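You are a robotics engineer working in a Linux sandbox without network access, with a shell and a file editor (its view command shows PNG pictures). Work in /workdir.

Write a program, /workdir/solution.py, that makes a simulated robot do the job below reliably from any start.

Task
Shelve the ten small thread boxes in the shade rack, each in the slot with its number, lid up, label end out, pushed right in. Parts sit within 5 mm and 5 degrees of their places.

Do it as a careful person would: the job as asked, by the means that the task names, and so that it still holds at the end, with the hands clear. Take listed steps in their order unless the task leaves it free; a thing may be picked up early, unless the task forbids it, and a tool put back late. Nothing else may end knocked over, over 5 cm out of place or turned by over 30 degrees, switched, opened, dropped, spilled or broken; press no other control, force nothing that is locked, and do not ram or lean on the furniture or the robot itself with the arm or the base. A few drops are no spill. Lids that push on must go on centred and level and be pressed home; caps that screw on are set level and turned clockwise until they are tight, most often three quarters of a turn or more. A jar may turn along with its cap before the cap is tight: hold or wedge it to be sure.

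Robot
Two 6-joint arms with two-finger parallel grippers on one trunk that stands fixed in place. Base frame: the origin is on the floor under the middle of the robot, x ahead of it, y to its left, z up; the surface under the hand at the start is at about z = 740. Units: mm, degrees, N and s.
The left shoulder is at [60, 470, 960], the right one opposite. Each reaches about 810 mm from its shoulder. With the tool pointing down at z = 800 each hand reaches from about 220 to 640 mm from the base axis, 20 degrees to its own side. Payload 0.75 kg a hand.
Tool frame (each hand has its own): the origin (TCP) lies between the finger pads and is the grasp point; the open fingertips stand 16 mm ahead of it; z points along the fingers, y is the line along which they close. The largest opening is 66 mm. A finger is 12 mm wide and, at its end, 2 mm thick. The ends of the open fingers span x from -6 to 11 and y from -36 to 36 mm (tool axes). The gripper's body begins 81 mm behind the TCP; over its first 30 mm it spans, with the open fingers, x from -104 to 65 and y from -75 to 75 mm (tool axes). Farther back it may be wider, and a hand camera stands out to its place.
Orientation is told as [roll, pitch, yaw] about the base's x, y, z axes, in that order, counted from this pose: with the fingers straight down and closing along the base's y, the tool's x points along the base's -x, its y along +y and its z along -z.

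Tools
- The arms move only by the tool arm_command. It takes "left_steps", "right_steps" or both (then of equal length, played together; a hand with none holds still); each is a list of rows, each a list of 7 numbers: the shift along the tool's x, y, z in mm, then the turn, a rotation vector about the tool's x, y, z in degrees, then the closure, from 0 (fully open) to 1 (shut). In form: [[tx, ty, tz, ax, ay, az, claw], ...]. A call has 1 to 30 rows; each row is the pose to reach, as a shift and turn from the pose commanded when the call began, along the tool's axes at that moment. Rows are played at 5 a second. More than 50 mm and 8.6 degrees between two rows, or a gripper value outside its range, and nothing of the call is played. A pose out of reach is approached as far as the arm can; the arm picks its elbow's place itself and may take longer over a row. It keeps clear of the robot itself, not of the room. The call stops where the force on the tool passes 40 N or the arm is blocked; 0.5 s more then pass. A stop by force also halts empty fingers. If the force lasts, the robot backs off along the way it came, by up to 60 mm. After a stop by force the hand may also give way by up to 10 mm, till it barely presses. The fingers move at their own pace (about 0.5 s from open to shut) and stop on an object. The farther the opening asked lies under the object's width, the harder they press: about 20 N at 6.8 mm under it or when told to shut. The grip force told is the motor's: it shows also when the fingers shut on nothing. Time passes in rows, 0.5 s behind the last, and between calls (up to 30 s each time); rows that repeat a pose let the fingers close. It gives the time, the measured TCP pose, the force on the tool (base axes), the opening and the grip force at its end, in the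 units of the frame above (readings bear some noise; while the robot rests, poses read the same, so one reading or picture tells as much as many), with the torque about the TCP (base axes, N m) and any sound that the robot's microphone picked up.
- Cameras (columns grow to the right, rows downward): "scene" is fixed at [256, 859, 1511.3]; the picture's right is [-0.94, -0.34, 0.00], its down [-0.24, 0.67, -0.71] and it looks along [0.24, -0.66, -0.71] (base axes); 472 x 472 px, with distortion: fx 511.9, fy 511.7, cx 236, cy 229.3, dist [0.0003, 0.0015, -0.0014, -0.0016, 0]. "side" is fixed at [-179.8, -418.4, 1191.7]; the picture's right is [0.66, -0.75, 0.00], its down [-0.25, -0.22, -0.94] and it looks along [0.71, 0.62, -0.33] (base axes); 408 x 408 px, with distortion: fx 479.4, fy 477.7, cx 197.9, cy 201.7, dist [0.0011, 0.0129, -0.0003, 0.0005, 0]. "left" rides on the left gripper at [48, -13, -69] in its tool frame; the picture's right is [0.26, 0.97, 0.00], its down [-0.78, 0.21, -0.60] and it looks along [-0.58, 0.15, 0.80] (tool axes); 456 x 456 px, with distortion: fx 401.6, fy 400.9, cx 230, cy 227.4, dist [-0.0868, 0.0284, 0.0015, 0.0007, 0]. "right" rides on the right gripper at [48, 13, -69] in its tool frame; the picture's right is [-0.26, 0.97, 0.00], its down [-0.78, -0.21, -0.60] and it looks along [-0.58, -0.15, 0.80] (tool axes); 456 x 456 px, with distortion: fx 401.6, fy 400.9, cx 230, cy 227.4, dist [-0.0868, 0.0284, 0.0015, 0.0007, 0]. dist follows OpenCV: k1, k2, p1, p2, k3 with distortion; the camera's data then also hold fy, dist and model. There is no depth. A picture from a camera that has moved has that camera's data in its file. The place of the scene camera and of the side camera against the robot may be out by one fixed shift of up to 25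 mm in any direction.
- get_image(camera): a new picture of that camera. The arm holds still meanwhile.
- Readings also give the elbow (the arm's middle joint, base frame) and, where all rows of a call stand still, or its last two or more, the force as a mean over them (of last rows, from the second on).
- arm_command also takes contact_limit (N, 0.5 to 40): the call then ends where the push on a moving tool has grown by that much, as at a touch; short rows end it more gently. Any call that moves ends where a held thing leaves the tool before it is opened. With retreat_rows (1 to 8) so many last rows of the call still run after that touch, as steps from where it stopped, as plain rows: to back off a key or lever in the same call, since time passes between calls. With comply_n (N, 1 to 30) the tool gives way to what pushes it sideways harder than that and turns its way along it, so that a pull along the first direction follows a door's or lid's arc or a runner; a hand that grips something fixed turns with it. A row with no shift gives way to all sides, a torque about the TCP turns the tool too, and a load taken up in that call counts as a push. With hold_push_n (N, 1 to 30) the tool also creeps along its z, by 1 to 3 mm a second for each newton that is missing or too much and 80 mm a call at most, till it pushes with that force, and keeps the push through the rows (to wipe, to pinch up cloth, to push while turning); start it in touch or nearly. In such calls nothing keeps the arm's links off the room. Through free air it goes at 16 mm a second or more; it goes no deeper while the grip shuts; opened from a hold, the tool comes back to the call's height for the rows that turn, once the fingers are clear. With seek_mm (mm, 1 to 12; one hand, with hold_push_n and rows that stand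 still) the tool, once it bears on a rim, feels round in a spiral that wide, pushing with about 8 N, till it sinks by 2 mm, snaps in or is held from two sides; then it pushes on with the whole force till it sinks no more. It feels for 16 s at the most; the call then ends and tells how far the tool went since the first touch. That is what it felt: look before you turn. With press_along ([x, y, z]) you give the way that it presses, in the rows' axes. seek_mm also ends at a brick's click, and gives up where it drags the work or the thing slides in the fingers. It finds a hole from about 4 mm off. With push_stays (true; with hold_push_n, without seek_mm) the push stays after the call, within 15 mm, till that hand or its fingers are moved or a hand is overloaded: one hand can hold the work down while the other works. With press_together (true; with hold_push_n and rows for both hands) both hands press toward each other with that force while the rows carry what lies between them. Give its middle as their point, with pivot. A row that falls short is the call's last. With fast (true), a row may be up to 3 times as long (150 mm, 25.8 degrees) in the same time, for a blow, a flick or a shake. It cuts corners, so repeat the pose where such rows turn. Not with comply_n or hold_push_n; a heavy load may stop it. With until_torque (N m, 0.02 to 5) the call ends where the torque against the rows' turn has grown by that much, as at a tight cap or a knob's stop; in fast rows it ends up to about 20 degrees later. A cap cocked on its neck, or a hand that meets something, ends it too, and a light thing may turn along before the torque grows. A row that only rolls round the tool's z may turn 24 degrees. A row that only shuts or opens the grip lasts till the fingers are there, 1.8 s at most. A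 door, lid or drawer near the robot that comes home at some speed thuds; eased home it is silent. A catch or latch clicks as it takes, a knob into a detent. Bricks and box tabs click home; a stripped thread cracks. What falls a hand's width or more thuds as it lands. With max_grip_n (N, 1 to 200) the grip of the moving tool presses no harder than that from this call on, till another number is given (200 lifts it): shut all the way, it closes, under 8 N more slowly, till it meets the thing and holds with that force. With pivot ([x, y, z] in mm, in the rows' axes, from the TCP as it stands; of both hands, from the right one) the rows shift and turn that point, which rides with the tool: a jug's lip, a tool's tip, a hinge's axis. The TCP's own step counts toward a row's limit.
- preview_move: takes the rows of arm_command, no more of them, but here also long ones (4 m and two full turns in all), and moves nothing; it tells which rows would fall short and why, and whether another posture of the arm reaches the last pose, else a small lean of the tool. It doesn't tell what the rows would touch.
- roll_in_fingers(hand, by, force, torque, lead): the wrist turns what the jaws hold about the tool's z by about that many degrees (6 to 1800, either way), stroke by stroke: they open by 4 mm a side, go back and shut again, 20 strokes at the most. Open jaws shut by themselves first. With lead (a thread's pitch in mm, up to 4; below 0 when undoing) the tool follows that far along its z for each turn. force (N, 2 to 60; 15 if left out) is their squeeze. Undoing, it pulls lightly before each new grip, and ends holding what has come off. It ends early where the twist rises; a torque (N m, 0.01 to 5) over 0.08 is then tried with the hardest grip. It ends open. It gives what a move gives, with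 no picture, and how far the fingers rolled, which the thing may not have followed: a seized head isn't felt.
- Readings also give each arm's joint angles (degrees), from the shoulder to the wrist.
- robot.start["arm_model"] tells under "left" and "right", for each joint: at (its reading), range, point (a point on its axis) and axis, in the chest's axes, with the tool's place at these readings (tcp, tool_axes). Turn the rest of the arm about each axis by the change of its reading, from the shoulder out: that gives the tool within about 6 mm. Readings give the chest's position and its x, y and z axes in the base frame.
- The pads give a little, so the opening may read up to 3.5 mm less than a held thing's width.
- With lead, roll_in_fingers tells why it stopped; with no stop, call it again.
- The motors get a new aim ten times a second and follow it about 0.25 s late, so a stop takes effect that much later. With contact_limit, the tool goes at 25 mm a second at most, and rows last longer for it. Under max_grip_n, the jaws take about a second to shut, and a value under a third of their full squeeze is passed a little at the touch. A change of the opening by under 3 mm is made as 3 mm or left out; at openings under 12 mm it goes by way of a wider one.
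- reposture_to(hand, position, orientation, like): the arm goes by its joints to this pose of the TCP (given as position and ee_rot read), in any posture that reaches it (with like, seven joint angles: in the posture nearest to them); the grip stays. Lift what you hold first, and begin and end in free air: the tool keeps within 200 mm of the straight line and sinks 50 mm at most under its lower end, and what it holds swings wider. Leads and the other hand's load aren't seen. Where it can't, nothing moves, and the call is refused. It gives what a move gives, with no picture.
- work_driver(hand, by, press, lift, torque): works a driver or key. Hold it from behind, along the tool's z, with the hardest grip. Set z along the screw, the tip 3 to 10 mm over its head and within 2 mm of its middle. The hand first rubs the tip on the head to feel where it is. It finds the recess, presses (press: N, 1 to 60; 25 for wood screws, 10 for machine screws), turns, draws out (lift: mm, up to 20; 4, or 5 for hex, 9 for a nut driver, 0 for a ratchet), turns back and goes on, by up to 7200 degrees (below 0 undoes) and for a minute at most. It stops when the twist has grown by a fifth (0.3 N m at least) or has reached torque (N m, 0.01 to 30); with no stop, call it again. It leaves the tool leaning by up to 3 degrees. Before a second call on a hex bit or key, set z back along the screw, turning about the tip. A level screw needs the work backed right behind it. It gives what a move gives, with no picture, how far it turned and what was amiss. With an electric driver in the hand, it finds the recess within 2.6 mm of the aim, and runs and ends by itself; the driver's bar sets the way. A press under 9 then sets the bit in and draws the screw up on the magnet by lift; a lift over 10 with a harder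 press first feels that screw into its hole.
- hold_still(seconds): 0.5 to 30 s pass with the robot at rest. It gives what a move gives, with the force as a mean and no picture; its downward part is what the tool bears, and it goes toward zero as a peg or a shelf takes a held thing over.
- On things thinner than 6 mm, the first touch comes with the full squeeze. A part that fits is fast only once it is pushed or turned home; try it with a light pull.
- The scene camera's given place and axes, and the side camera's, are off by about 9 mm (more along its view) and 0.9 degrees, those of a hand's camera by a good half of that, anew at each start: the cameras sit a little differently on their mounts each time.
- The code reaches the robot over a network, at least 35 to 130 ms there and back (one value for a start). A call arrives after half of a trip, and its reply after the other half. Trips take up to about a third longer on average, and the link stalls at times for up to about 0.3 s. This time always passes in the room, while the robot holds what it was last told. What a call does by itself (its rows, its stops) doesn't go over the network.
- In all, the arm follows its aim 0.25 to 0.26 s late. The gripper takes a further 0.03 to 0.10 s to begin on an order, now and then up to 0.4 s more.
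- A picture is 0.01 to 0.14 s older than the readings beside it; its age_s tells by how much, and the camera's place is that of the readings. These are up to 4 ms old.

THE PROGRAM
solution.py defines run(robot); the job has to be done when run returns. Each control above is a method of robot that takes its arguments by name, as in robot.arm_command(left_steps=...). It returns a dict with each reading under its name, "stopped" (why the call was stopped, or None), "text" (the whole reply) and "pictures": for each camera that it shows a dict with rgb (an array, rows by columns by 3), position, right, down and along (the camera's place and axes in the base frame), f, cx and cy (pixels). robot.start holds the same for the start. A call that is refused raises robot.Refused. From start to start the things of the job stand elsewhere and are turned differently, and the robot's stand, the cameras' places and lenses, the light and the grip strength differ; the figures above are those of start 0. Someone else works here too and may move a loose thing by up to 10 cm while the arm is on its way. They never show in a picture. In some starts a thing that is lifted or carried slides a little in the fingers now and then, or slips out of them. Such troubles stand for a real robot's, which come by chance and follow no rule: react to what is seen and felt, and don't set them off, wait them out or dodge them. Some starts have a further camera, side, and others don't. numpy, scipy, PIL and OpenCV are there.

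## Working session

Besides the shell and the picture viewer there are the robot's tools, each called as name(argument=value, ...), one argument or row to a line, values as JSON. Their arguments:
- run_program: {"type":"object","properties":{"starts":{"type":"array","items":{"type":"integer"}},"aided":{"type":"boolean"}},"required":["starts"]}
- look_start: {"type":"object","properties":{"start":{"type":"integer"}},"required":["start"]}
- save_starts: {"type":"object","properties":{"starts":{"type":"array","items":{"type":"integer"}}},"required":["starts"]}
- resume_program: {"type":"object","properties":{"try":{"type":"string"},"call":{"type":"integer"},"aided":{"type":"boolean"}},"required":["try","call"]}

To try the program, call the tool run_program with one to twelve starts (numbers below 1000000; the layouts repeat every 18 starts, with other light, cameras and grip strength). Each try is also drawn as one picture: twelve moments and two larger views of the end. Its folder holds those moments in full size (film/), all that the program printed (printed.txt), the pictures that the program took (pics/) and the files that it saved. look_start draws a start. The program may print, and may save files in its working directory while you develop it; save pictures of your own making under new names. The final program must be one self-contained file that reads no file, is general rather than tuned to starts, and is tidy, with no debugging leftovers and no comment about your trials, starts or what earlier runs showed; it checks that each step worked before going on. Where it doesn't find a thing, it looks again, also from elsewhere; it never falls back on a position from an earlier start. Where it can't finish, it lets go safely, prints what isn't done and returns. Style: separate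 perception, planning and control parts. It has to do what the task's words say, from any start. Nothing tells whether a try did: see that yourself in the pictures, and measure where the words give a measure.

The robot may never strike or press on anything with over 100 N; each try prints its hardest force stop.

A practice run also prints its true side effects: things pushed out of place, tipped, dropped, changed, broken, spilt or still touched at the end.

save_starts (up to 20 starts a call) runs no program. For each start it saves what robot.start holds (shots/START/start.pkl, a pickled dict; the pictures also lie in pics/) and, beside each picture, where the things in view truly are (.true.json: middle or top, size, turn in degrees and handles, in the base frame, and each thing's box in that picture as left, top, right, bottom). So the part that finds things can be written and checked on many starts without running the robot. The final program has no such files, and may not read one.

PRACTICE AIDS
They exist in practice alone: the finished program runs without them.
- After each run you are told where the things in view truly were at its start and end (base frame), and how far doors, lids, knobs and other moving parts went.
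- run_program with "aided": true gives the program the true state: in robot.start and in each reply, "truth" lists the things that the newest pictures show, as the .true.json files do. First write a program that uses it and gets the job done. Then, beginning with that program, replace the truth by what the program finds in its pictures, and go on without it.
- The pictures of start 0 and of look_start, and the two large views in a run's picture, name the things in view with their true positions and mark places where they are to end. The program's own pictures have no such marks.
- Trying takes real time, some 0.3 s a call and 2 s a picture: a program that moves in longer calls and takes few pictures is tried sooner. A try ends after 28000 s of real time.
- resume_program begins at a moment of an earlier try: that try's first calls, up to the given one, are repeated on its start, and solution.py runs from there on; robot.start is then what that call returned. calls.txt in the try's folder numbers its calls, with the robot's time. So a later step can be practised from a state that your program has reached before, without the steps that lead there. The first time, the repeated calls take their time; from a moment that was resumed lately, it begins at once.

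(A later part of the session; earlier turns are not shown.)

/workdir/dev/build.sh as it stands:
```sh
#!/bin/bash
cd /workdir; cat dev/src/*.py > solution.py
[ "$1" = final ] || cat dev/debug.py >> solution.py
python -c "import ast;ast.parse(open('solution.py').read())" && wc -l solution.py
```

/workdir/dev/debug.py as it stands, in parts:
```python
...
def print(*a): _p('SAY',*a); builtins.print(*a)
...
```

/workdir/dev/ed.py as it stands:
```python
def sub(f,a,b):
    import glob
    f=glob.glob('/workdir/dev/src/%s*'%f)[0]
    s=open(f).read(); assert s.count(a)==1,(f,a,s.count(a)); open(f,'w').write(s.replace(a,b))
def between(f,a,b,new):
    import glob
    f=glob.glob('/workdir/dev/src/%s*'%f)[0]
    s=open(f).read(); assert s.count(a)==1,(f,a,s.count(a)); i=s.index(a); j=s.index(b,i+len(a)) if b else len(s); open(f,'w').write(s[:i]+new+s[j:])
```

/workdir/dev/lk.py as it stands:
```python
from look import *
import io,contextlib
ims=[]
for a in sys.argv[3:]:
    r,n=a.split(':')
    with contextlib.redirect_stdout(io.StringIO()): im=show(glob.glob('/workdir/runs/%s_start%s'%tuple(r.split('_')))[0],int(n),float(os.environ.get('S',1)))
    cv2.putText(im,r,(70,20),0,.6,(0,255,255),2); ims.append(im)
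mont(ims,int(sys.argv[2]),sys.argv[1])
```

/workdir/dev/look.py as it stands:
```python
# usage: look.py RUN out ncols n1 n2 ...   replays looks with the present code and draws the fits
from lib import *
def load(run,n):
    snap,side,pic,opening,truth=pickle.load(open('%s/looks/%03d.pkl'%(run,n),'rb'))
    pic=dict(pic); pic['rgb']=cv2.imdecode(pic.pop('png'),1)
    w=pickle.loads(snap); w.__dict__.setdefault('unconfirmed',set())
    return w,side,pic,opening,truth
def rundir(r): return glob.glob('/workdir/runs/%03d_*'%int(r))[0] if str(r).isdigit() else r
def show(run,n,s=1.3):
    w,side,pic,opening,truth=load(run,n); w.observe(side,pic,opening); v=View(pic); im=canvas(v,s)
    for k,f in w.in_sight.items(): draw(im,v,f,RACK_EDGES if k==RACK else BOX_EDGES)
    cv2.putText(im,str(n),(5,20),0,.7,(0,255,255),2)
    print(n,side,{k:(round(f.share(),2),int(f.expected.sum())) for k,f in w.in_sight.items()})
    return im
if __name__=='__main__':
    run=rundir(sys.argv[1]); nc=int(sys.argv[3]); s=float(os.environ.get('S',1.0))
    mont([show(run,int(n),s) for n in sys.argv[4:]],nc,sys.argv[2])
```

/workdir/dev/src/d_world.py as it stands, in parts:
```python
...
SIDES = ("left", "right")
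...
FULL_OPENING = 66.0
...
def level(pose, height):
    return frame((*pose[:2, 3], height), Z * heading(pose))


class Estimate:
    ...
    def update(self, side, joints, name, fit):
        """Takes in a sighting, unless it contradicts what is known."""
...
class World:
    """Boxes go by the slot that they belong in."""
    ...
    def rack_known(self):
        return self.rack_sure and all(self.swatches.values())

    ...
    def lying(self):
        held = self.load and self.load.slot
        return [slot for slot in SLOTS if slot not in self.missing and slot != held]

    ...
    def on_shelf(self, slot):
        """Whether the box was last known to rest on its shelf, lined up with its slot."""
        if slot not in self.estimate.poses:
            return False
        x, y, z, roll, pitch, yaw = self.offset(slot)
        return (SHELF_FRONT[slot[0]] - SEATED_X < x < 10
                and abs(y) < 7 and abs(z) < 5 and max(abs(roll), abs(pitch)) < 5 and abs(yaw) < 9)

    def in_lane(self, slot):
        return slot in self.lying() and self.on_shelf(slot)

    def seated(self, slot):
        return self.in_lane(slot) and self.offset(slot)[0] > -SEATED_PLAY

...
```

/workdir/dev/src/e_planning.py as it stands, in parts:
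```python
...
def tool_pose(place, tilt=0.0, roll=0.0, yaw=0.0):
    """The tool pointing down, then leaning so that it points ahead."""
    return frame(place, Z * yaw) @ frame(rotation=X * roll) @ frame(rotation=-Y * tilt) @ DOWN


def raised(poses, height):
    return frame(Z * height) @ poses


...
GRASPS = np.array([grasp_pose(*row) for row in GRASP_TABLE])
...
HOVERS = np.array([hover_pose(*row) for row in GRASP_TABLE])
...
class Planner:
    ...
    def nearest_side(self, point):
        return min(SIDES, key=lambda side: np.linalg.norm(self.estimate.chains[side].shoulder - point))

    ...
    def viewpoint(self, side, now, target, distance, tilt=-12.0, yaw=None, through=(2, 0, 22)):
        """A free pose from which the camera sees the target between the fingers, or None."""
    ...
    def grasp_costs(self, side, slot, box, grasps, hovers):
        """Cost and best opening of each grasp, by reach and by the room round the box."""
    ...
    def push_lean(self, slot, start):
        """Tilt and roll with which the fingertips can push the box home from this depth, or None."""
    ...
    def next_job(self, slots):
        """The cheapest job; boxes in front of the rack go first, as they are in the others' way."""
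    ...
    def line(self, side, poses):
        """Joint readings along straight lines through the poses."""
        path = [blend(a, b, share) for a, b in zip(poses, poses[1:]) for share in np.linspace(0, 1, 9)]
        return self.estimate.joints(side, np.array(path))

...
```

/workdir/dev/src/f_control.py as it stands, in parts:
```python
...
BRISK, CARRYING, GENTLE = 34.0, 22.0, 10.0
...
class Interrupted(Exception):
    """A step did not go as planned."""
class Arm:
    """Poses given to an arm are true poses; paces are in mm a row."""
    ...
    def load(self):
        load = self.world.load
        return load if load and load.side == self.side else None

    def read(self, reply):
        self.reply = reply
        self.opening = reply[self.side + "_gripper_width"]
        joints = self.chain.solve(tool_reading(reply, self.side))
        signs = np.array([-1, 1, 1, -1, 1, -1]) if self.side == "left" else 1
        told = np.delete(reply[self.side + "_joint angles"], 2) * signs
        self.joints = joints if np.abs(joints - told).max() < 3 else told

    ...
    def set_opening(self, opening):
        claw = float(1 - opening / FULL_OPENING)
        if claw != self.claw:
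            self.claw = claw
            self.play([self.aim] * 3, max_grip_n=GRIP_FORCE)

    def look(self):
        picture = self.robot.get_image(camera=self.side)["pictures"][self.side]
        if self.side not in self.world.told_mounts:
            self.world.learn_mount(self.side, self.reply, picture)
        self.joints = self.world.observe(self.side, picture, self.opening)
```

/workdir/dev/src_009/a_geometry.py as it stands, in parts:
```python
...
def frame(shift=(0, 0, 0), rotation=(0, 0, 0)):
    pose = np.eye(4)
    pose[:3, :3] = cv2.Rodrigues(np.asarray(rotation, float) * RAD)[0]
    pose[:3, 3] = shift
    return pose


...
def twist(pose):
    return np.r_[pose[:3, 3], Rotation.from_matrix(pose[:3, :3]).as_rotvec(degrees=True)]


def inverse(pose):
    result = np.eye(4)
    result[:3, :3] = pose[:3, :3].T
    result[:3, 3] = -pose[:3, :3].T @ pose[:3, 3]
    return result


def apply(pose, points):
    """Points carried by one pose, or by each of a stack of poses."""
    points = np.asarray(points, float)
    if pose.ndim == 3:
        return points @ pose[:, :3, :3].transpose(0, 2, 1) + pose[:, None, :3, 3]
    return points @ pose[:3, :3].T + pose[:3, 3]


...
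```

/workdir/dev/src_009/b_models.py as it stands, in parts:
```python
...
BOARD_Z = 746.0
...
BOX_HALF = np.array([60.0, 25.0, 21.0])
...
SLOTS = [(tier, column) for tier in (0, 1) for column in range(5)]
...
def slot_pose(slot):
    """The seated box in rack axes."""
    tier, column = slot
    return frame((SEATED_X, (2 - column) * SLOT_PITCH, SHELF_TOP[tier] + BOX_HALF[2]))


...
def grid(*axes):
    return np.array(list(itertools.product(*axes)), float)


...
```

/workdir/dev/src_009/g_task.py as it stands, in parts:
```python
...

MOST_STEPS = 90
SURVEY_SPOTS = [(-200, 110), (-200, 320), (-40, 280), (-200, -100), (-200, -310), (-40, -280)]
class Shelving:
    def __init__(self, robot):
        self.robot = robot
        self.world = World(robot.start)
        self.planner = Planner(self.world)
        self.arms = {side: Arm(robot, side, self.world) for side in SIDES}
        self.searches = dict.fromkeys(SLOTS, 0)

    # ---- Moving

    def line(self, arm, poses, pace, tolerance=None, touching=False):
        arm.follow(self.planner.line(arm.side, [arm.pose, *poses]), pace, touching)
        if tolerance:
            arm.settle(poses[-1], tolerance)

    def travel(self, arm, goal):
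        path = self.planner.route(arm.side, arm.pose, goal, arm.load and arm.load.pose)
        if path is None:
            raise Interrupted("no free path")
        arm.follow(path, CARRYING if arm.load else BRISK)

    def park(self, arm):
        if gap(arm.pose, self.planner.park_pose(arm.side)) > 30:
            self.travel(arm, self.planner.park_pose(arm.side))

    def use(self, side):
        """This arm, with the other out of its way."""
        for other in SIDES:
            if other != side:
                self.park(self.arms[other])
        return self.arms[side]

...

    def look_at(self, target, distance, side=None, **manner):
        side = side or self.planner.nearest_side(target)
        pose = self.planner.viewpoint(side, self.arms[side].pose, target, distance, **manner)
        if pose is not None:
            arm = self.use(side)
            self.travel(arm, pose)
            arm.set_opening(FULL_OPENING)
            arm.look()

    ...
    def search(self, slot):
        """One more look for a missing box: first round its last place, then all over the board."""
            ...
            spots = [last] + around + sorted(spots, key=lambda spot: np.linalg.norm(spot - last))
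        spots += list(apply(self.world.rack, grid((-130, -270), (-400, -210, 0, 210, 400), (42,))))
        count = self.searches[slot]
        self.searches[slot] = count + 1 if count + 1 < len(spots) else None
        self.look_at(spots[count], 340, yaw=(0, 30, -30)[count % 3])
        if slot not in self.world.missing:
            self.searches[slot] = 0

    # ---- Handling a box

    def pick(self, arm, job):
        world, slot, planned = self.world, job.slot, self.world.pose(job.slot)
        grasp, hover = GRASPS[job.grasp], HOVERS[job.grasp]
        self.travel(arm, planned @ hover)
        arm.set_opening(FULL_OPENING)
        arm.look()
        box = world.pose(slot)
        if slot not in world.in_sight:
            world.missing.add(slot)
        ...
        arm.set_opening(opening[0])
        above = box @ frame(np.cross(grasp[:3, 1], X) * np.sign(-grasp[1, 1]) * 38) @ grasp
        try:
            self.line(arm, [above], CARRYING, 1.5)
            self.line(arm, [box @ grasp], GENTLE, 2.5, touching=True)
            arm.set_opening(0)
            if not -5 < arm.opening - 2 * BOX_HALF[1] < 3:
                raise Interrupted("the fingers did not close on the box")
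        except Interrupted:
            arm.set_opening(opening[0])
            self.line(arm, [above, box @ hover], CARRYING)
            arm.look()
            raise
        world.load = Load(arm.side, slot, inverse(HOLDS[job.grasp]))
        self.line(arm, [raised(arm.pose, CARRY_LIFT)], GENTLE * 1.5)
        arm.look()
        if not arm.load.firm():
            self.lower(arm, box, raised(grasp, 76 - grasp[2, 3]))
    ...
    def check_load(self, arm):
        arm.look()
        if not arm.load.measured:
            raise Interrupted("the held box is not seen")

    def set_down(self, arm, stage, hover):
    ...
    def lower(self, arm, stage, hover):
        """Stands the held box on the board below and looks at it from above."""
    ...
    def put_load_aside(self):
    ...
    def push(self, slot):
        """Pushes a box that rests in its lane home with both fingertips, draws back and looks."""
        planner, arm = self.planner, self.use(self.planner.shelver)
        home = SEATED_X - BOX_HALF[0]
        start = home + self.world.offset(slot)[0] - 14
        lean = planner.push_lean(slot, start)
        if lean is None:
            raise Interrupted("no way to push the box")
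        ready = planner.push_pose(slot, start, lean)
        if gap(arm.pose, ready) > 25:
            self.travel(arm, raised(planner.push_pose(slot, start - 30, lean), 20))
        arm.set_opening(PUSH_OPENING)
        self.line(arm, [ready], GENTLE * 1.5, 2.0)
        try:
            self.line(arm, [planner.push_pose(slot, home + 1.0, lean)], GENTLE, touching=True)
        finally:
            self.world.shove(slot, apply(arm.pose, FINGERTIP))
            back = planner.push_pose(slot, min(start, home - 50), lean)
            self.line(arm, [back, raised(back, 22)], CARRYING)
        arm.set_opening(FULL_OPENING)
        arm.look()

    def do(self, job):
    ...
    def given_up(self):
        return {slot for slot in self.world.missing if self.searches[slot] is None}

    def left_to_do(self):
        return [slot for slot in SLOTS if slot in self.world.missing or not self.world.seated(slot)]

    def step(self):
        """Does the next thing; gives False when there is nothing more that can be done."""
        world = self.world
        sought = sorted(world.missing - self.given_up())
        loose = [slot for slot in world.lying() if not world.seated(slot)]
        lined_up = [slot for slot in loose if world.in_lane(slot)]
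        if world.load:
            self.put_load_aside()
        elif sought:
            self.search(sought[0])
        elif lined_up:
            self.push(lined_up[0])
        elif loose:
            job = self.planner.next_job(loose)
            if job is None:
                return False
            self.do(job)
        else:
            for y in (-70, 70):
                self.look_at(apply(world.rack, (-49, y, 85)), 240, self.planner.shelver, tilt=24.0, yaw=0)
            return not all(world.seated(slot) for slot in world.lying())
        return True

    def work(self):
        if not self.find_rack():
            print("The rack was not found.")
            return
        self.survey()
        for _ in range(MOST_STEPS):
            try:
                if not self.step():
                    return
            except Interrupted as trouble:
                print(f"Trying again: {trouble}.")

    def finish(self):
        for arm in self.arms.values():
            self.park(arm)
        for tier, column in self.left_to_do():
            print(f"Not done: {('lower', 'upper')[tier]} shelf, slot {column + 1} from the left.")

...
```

```bash
cd /workdir/dev; cat > q1.py <<'E'
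import glob,re,collections
C=collections.Counter()
for f in sorted(glob.glob('/workdir/runs/009*/log.txt')):
    L=open(f).read().split('\n'); seq=[]
    for i,l in enumerate(L):
        if '] DO' in l:
            if seq: C[' '.join(seq)]+=1
            seq=[]; slot=re.search(r"\((\d), (\d)\)",l).groups()
        if ' nose ' in l:
            k=re.findall(r'(rack|\d\d):[\d.]+/(\d+)',L[i-1]); names=[a for a,b in k if a!=''.join(slot)]
            if not seq: seq.append('T'+slot[0])
            seq.append('R' if 'rack' in names else 'b' if names else '-')
for k,v in sorted(C.items()): print(v,k)
E
python q1.py
```

```text
9 T0 - - - -
8 T0 R - - -
2 T0 R - - R
1 T0 R - - R - - -
1 T0 R - R -
1 T0 R R - R
11 T0 R R R R
1 T0 b R R R
6 T1 - - -
2 T1 - - R
1 T1 - b b b
2 T1 R - -
2 T1 R R -
13 T1 R R R
1 T1 R R R R R R R R
1 T1 b - -
1 T1 b - R
3 T1 b R R
3 T1 b b R
3 T1 b b b
```

```bash
cd /workdir/dev; grep -B1 " nose " ../runs/009_start5/log.txt | grep look | cut -c1-90 | head -40
```

```text
[40 81] look 15 l 13:0.96/146 rack:1.00/26 dtool [-0.1 -0.3  0.3] held [-34.2   0.    2.5 
[45 87] look 16 l 13:0.96/146 dtool [-0. -0. -0.] held [-34.2   0.    2.5   0.2  -5.6   0.
[50 92] look 17 l 13:0.96/146 dtool [-0. -0. -0.] held [-34.2   0.    2.5   0.2  -5.6   0.
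[71 134] look 22 l 12:0.96/142 13:0.98/50 dtool [-0.1 -0.2  0.1] held [-34.8   0.1   2.6  
[74 137] look 23 l 12:0.94/142 rack:1.00/27 13:0.96/54 dtool [ 0.  -0.   0.2] held [-34.8 
[77 140] look 24 l 12:0.96/142 rack:1.00/31 13:0.98/51 dtool [-0.1 -0.2  0.2] held [-34.8 
[97 180] look 29 l 02:0.99/115 rack:1.00/33 dtool [-0.1  0.3  0. ] held [-25.7  -0.1   3.8
[100 184] look 30 l 02:0.98/116 dtool [-0.  -0.1  0. ] held [-25.7  -0.1   3.8  -0.1  -5.5
[102 186] look 31 l 02:0.96/111 dtool [-0. -0.  0.] held [-24.9  -0.1   6.9  -0.   -5.7   
[104 189] look 32 l 02:0.97/111 rack:1.00/44 dtool [-0.2  0.1  0. ] held [-24.8  -0.1   6.
[106 191] look 33 l 02:1.00/111 dtool [ 0.  -0.1  0. ] held [-24.8  -0.1   6.8  -0.1  -5.2
[108 193] look 34 l 02:0.99/111 dtool [ 0. -0.  0.] held [-24.8  -0.1   6.8  -0.2  -5.2   
[111 196] look 35 l 02:0.91/104 dtool [ 0. -0.  0.] held [-24.8  -0.1   6.8  -0.1  -5.2   
[143 257] look 41 l 10:0.96/142 dtool [ 0.2 -0.2  0.5] held [-36.2  -0.1   8.    0.4 -18. 
[146 261] look 42 l 10:0.96/142 dtool [ 0. -0.  0.] held [-36.2  -0.1   8.    0.4 -18.    
[148 262] look 43 l 10:0.96/142 dtool [ 0. -0.  0.] held [-36.2  -0.1   8.    0.4 -18.1   
[168 301] look 48 l 11:0.94/135 12:0.81/108 10:0.81/150 dtool [-0.7  0.1  0.3] held [-34.4
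[171 304] look 49 l 11:0.93/135 10:0.80/132 12:1.00/65 dtool [-0.2 -0.2 -0.1] held [-34.4 
[175 308] look 50 l 11:0.95/135 10:0.77/137 12:1.00/55 dtool [-0.   0.   0.2] held [-34.4 
[212 389] look 59 l 14:0.95/135 13:0.66/130 dtool [-0.9  0.2  0.3] held [-30.9  -0.1   2.9
[214 391] look 60 l 14:0.96/135 13:1.00/50 dtool [-0.1  0.1  0. ] held [-31.   -0.1   2.9 
[217 394] look 61 l 14:0.95/135 13:1.00/47 dtool [-0.1  0.1  0.1] held [-31.   -0.1   2.9 
[238 436] look 66 l 04:0.93/119 rack:0.91/47 dtool [-0.4 -0.  -0. ] held [-26.6  -0.1   3.
[241 440] look 67 l 04:0.93/119 rack:1.00/23 dtool [0.1 0.2 0. ] held [-26.6  -0.1   3.8  
[243 442] look 68 l 04:0.92/119 rack:1.00/21 dtool [ 0.1 -0.3 -0.1] held [-26.6  -0.    3.
[245 444] look 69 l 04:0.91/111 rack:1.00/25 dtool [-0.1  0.2  0.1] held [-26.6  -0.1   3.
[286 537] look 78 l 03:0.92/124 rack:0.96/52 dtool [-0.2 -0.2  0.4] held [-27.4  -0.1   0.
[291 543] look 79 l 03:0.94/124 dtool [0. 0. 0.] held [-27.4  -0.1   0.8  -0.  -11.8  -1.4
[295 547] look 80 l 03:0.96/124 rack:1.00/22 dtool [ 0.   0.2 -0. ] held [-27.4  -0.1   0.
[298 550] look 81 l 03:0.94/117 dtool [ 0. -0.  0.] held [-27.4  -0.1   0.8  -0.  -11.9  -
[352 671] look 92 l 01:0.93/83 dtool [ 0.3 -0.3  0.2] held [-26.7   0.1   2.9   0.6   0.5 
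[356 676] look 93 l 01:0.94/83 dtool [ 0. -0.  0.] held [-26.8  -0.    3.    0.2   0.5  -0
[359 679] look 94 l 01:0.95/83 dtool [ 0. -0.  0.] held [-26.8  -0.2   3.   -0.2   0.5  -0
[361 681] look 95 l 01:0.90/83 dtool [ 0. -0.  0.] held [-26.8  -0.2   3.   -0.2   0.4  -0
[399 771] look 104 l 00:0.94/116 rack:1.00/26 dtool [-0.1 -0.1 -0.1] held [-24.7  -0.    3
[401 774] look 105 l 00:0.94/116 dtool [ 0.  -0.   0.1] held [-24.7  -0.    3.   -0.1 -12.
[403 776] look 106 l 00:0.96/116 dtool [ 0. -0.  0.] held [-24.7  -0.    3.   -0.1 -12.   
[405 777] look 107 l 00:0.94/109 rack:1.00/21 dtool [-0.1  0.2  0.2] held [-24.7  -0.    3
```

```bash
cd /workdir/dev; S=0.85 python lk.py ../v/a.png 4 009_5:15 009_5:16 009_5:41 009_5:43 009_5:30 009_5:31 009_5:92 009_5:94
```

```text
(no output)
```

View /workdir/v/a.png

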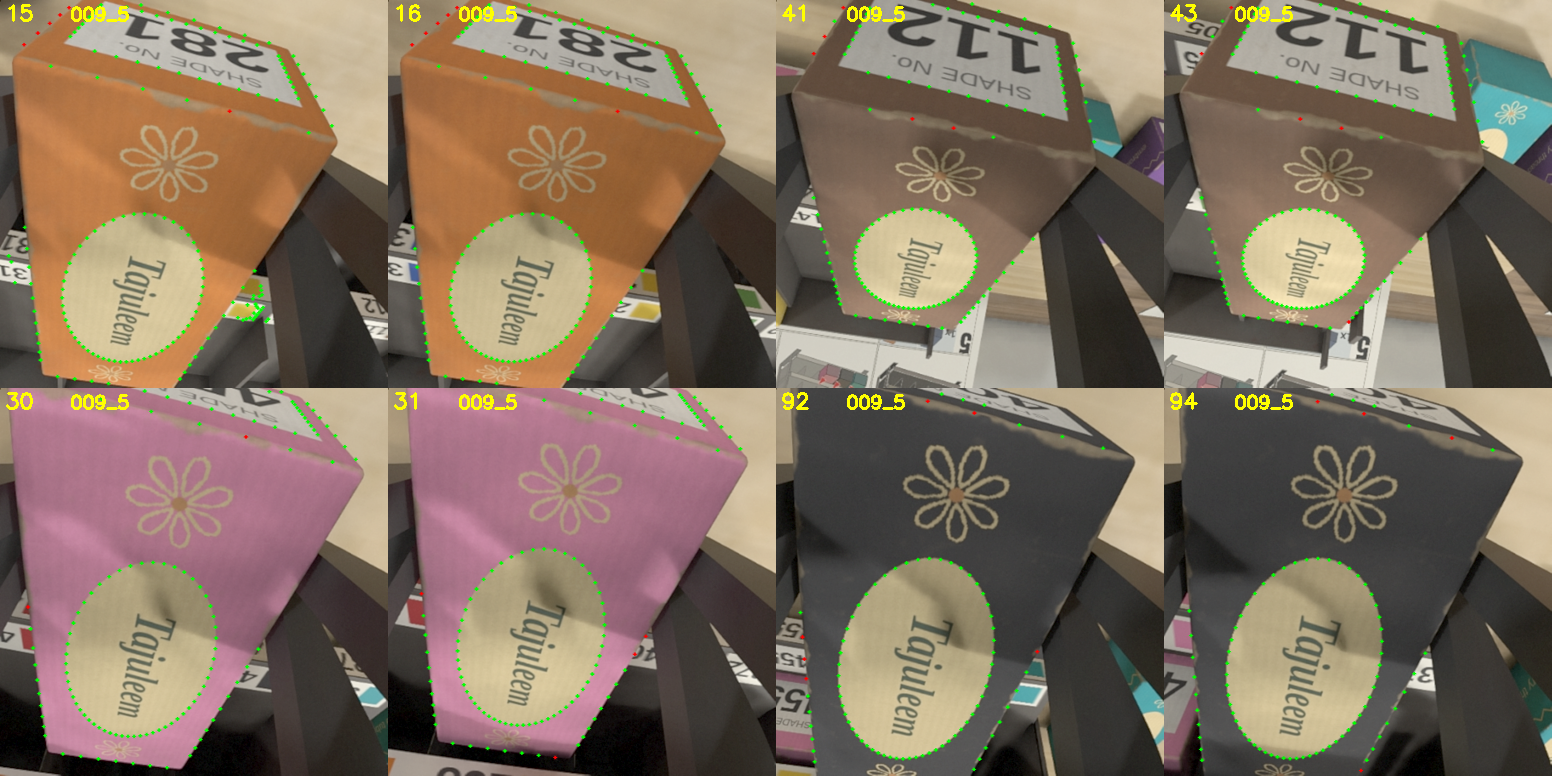

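```bash
cd /workdir/dev; cat > e3.py <<'E'
from ed import *
between('g','MOST_STEPS = 90','    # ---- Moving','''MOST_STEPS = 110
MOST_PUSHES = 4
SURVEY_SPOTS = [(-200, 110), (-200, 320), (-40, 280), (-200, -100), (-200, -310), (-40, -280)]


class Shelving:
    def __init__(self, robot):
        self.robot = robot
        self.world = World(robot.start)
        self.planner = Planner(self.world)
        self.arms = {side: Arm(robot, side, self.world) for side in SIDES}
        self.searches = dict.fromkeys(SLOTS, 0)
        self.pushes = dict.fromkeys(SLOTS, 0)
        self.second_looks = 3

''')
between('g','    def look_at','    # ---- Handling a box','''    def look_from(self, side, pose):
        """Goes there and looks; if the way is barred, it looks from where the hand has got to."""
        arm = self.arms[side]
        try:
            self.travel(self.use(side), pose)
            arm.set_opening(FULL_OPENING)
        except Interrupted as trouble:
            print(f"A viewpoint was not reached: {trouble}.")
        arm.look()

    def look_at(self, target, distance, side=None, **manner):
        side = side or self.planner.nearest_side(target)
        pose = self.planner.viewpoint(side, self.arms[side].pose, target, distance, **manner)
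        if pose is not None:
            self.look_from(side, pose)

    def look_into_slots(self, y, distance=240, yaw=0):
        self.look_at(apply(self.world.rack, (-49, y, 85)), distance, self.planner.shelver, tilt=24.0, yaw=yaw)

    def find_rack(self):
        """Looks from one place after another till the rack and its swatches are known."""
        world = self.world
        scouting = itertools.cycle(grid((280, 360), (200, -200, 50, 400, -400)))
        for attempt in range(14):
            if world.rack_known():
                break
            if world.rack is None or attempt % 3 == 2 and not world.rack_sure:
                x, y = next(scouting)
                self.look_from("left" if y > 0 else "right", tool_pose((x, y, 1100)))
            else:
                self.look_at(apply(world.rack, (-50, 0, 70)), 400 - 20 * (attempt % 3), self.planner.shelver,
                             tilt=-4.0, yaw=(-10, 5, -25)[attempt % 3], through=(-16, 0, 16))
        return world.rack_known()

    def study_rack(self):
        """Close views of the rack, which show the arm's errors."""
        for y, tilt, yaw, distance in ((-90, 0, -25, 200), (-60, 24, 0, 170), (0, -10, 30, 220), (90, 8, 0, 170)):
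            if self.world.rack_sure:
                self.look_at(apply(self.world.rack, (-50, y, 75)), distance, self.planner.shelver,
                             tilt=tilt, yaw=yaw, through=(-10, 0, 16))

    def survey(self):
        for spot in SURVEY_SPOTS:
            if self.world.rack_sure:
                self.look_at(apply(self.world.rack, (*spot, 42)), 330, yaw=0)

    def search(self, slot):
        """One more look for a missing box: first round its last place, then all over the board."""
        world, count = self.world, self.searches[slot]
        spots = [apply(world.rack, (*spot, 42)) for spot in SURVEY_SPOTS]
        if slot in world.estimate.poses:
            last = np.r_[world.pose(slot)[:2, 3], BOARD_Z + 42]
            around = [last + shift for shift in (-60 * X, 90 * Y, -90 * Y, 60 * X)]
            spots = [last] + around + sorted(spots, key=lambda spot: np.linalg.norm(spot - last))
        spots += list(apply(world.rack, grid((-130, -270), (-400, -210, 0, 210, 400), (42,))))
        self.searches[slot] = count + 1 if count + 1 < len(spots) else None
        if count < 2 and world.on_shelf(slot):
            self.look_into_slots(slot_pose(slot)[1, 3], 190, yaw=-20 * count)
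        else:
            self.look_at(spots[count], 340, yaw=(0, 30, -30)[count % 3])
        if slot not in world.missing:
            self.searches[slot] = 0

    def inspect(self):
        """Looks over the rack's front; a box that does not show in its slot counts as missing."""
        for y in (-70, 70):
            self.look_into_slots(y)
        if self.world.rack_sure:
            self.world.missing |= self.world.unconfirmed

''')
between('g','    def pick','        except Interrupted:\n            arm.set_opening(opening[0])','''    def sight_box(self, arm, slot, play, needed=True):
        """Looks, and gives the box's pose if it and the things round it are where they were."""
        world, before = self.world, self.world.pose(slot)
        arm.look()
        if needed and world.rack_sure and slot not in world.in_sight:
            world.missing.add(slot)
        moved = np.abs(twist(inverse(before) @ world.pose(slot))).max() > play
        if moved or world.missing - self.given_up() or not world.rack_sure:
            raise Interrupted("things are not where they were")
        return world.pose(slot)

    def pick(self, arm, job):
        world, slot = self.world, job.slot
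        grasp, hover = GRASPS[job.grasp], HOVERS[job.grasp]
        self.travel(arm, world.pose(slot) @ hover)
        arm.set_opening(FULL_OPENING)
        box = self.sight_box(arm, slot, 12)
        cost, opening = self.planner.grasp_costs(arm.side, slot, box, grasp[None], hover[None])
        if cost[0] > job.cost + 15:
            raise Interrupted("no room for the fingers")
        arm.set_opening(opening[0])
        above = box @ frame(np.cross(grasp[:3, 1], X) * np.sign(-grasp[1, 1]) * 38) @ grasp
        try:
            self.line(arm, [above], CARRYING, 1.5)
            box = self.sight_box(arm, slot, 4, needed=False)
            self.line(arm, [box @ grasp], GENTLE, 2.5, touching=True)
            arm.set_opening(0)
            if not -5 < arm.opening - 2 * BOX_HALF[1] < 3:
                raise Interrupted("the fingers did not close on the box")
''')
sub('g','''        if not arm.load.measured:
            raise Interrupted("the held box is not seen")
''','''        if not (arm.load.measured and self.world.rack_sure):
            raise Interrupted("the held box or the rack is not where it was")
''')
sub('g','''        lean = planner.push_lean(slot, start)
''','''        lean = planner.push_lean(slot, start)
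        self.pushes[slot] += 1
''')
between('g','    def step(self)',None,'''    def step(self):
        """Does the next thing; gives False when there is nothing more that can be done."""
        world = self.world
        sought = sorted(world.missing - self.given_up())
        loose = [slot for slot in world.lying() if not world.seated(slot) and self.pushes[slot] < MOST_PUSHES]
        lined_up = [slot for slot in loose if world.in_lane(slot)]
        if world.load:
            self.put_load_aside()
        elif not world.rack_known():
            if not self.find_rack():
                print("The rack was not found.")
                return False
            self.study_rack()
            self.survey()
        elif sought:
            self.search(sought[0])
        elif lined_up:
            self.push(lined_up[0])
        elif job := loose and self.planner.next_job(loose):
            self.do(job)
        elif loose and self.second_looks:
            self.second_looks -= 1
            world.missing.update(loose)
        elif world.unconfirmed - world.missing - set(loose):
            self.inspect()
        else:
            return False
        return True

    def work(self):
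        for arm in self.arms.values():
            arm.read(self.robot.hold_still(seconds=0.5))
            arm.look()
        if self.world.rack_known():
            self.study_rack()
            self.survey()
        for _ in range(MOST_STEPS):
            try:
                if not self.step():
                    return
            except Interrupted as trouble:
                print(f"Trying again: {trouble}.")

    def let_go(self, arm):
        """Stands a box that is still held on the board: at a free place, or else right below."""
        try:
            self.put_load_aside()
        except Interrupted:
            if arm.load:
                stage = level(arm.pose @ arm.load.pose, BOARD_Z + BOX_HALF[2])
                self.lower(arm, stage, raised(inverse(arm.load.pose), 68))

    def finish(self):
        for arm in self.arms.values():
            try:
                if arm.load:
                    self.let_go(arm)
                self.park(arm)
            except Interrupted as trouble:
                print(f"The {arm.side} hand could not draw back: {trouble}.")
        for tier, column in self.left_to_do():
            print(f"Not done: {('lower', 'upper')[tier]} shelf, slot {column + 1} from the left.")


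def run(robot):
    shelving = Shelving(robot)
    shelving.work()
    shelving.finish()
''')
sub('g','''        return [slot for slot in SLOTS if slot in self.world.missing or not self.world.seated(slot)]''','''        return [slot for slot in SLOTS if not self.world.seated(slot)]''')
E
python e3.py; ./build.sh; sed -n 1,12p ../runs/009_start8/calls.txt
```

```text
1912 solution.py
1 0.8 s reposture_to
2 1.6 s reposture_to
3 2.7 s hold_still
4 2.7 s get_image
5 7.7 s hold_still
6 7.7 s get_image
7 14.7 s arm_command
8 16.7 s arm_command
9 16.8 s get_image
10 23.5 s arm_command
11 23.5 s get_image
12 27.0 s arm_command
```

```bash
cd /workdir/dev; cat > e4.py <<'E'
from ed import *
sub('g','''        self.second_looks = 3
''','''        self.second_looks = 3
        self.surveyed = False
''')
sub('g','''        elif not world.rack_known():
            if not self.find_rack():
                print("The rack was not found.")
                return False
            self.study_rack()
            self.survey()
''','''        elif not (world.rack_known() and self.surveyed):
            return self.survey()
''')
sub('g','''        if self.world.rack_known():
            self.study_rack()
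            self.survey()
''','')
between('g','    def study_rack','    def search','''    def survey(self):
        """Finds the rack, takes close views of it, which show the arm's errors, and then views of the whole board."""
        world = self.world
        if not self.find_rack():
            print("The rack was not found.")
            return False
        for y, tilt, yaw, distance in ((-90, 0, -25, 200), (-60, 24, 0, 170), (0, -10, 30, 220), (90, 8, 0, 170)):
            if world.rack_sure:
                self.look_at(apply(world.rack, (-50, y, 75)), distance, self.planner.shelver,
                             tilt=tilt, yaw=yaw, through=(-10, 0, 16))
        for spot in SURVEY_SPOTS:
            if world.rack_sure:
                self.look_at(apply(world.rack, (*spot, 42)), 330, yaw=0)
        self.surveyed = world.rack_sure
        return True

''')
E
python e4.py; ./build.sh
```

```text
1910 solution.py
```

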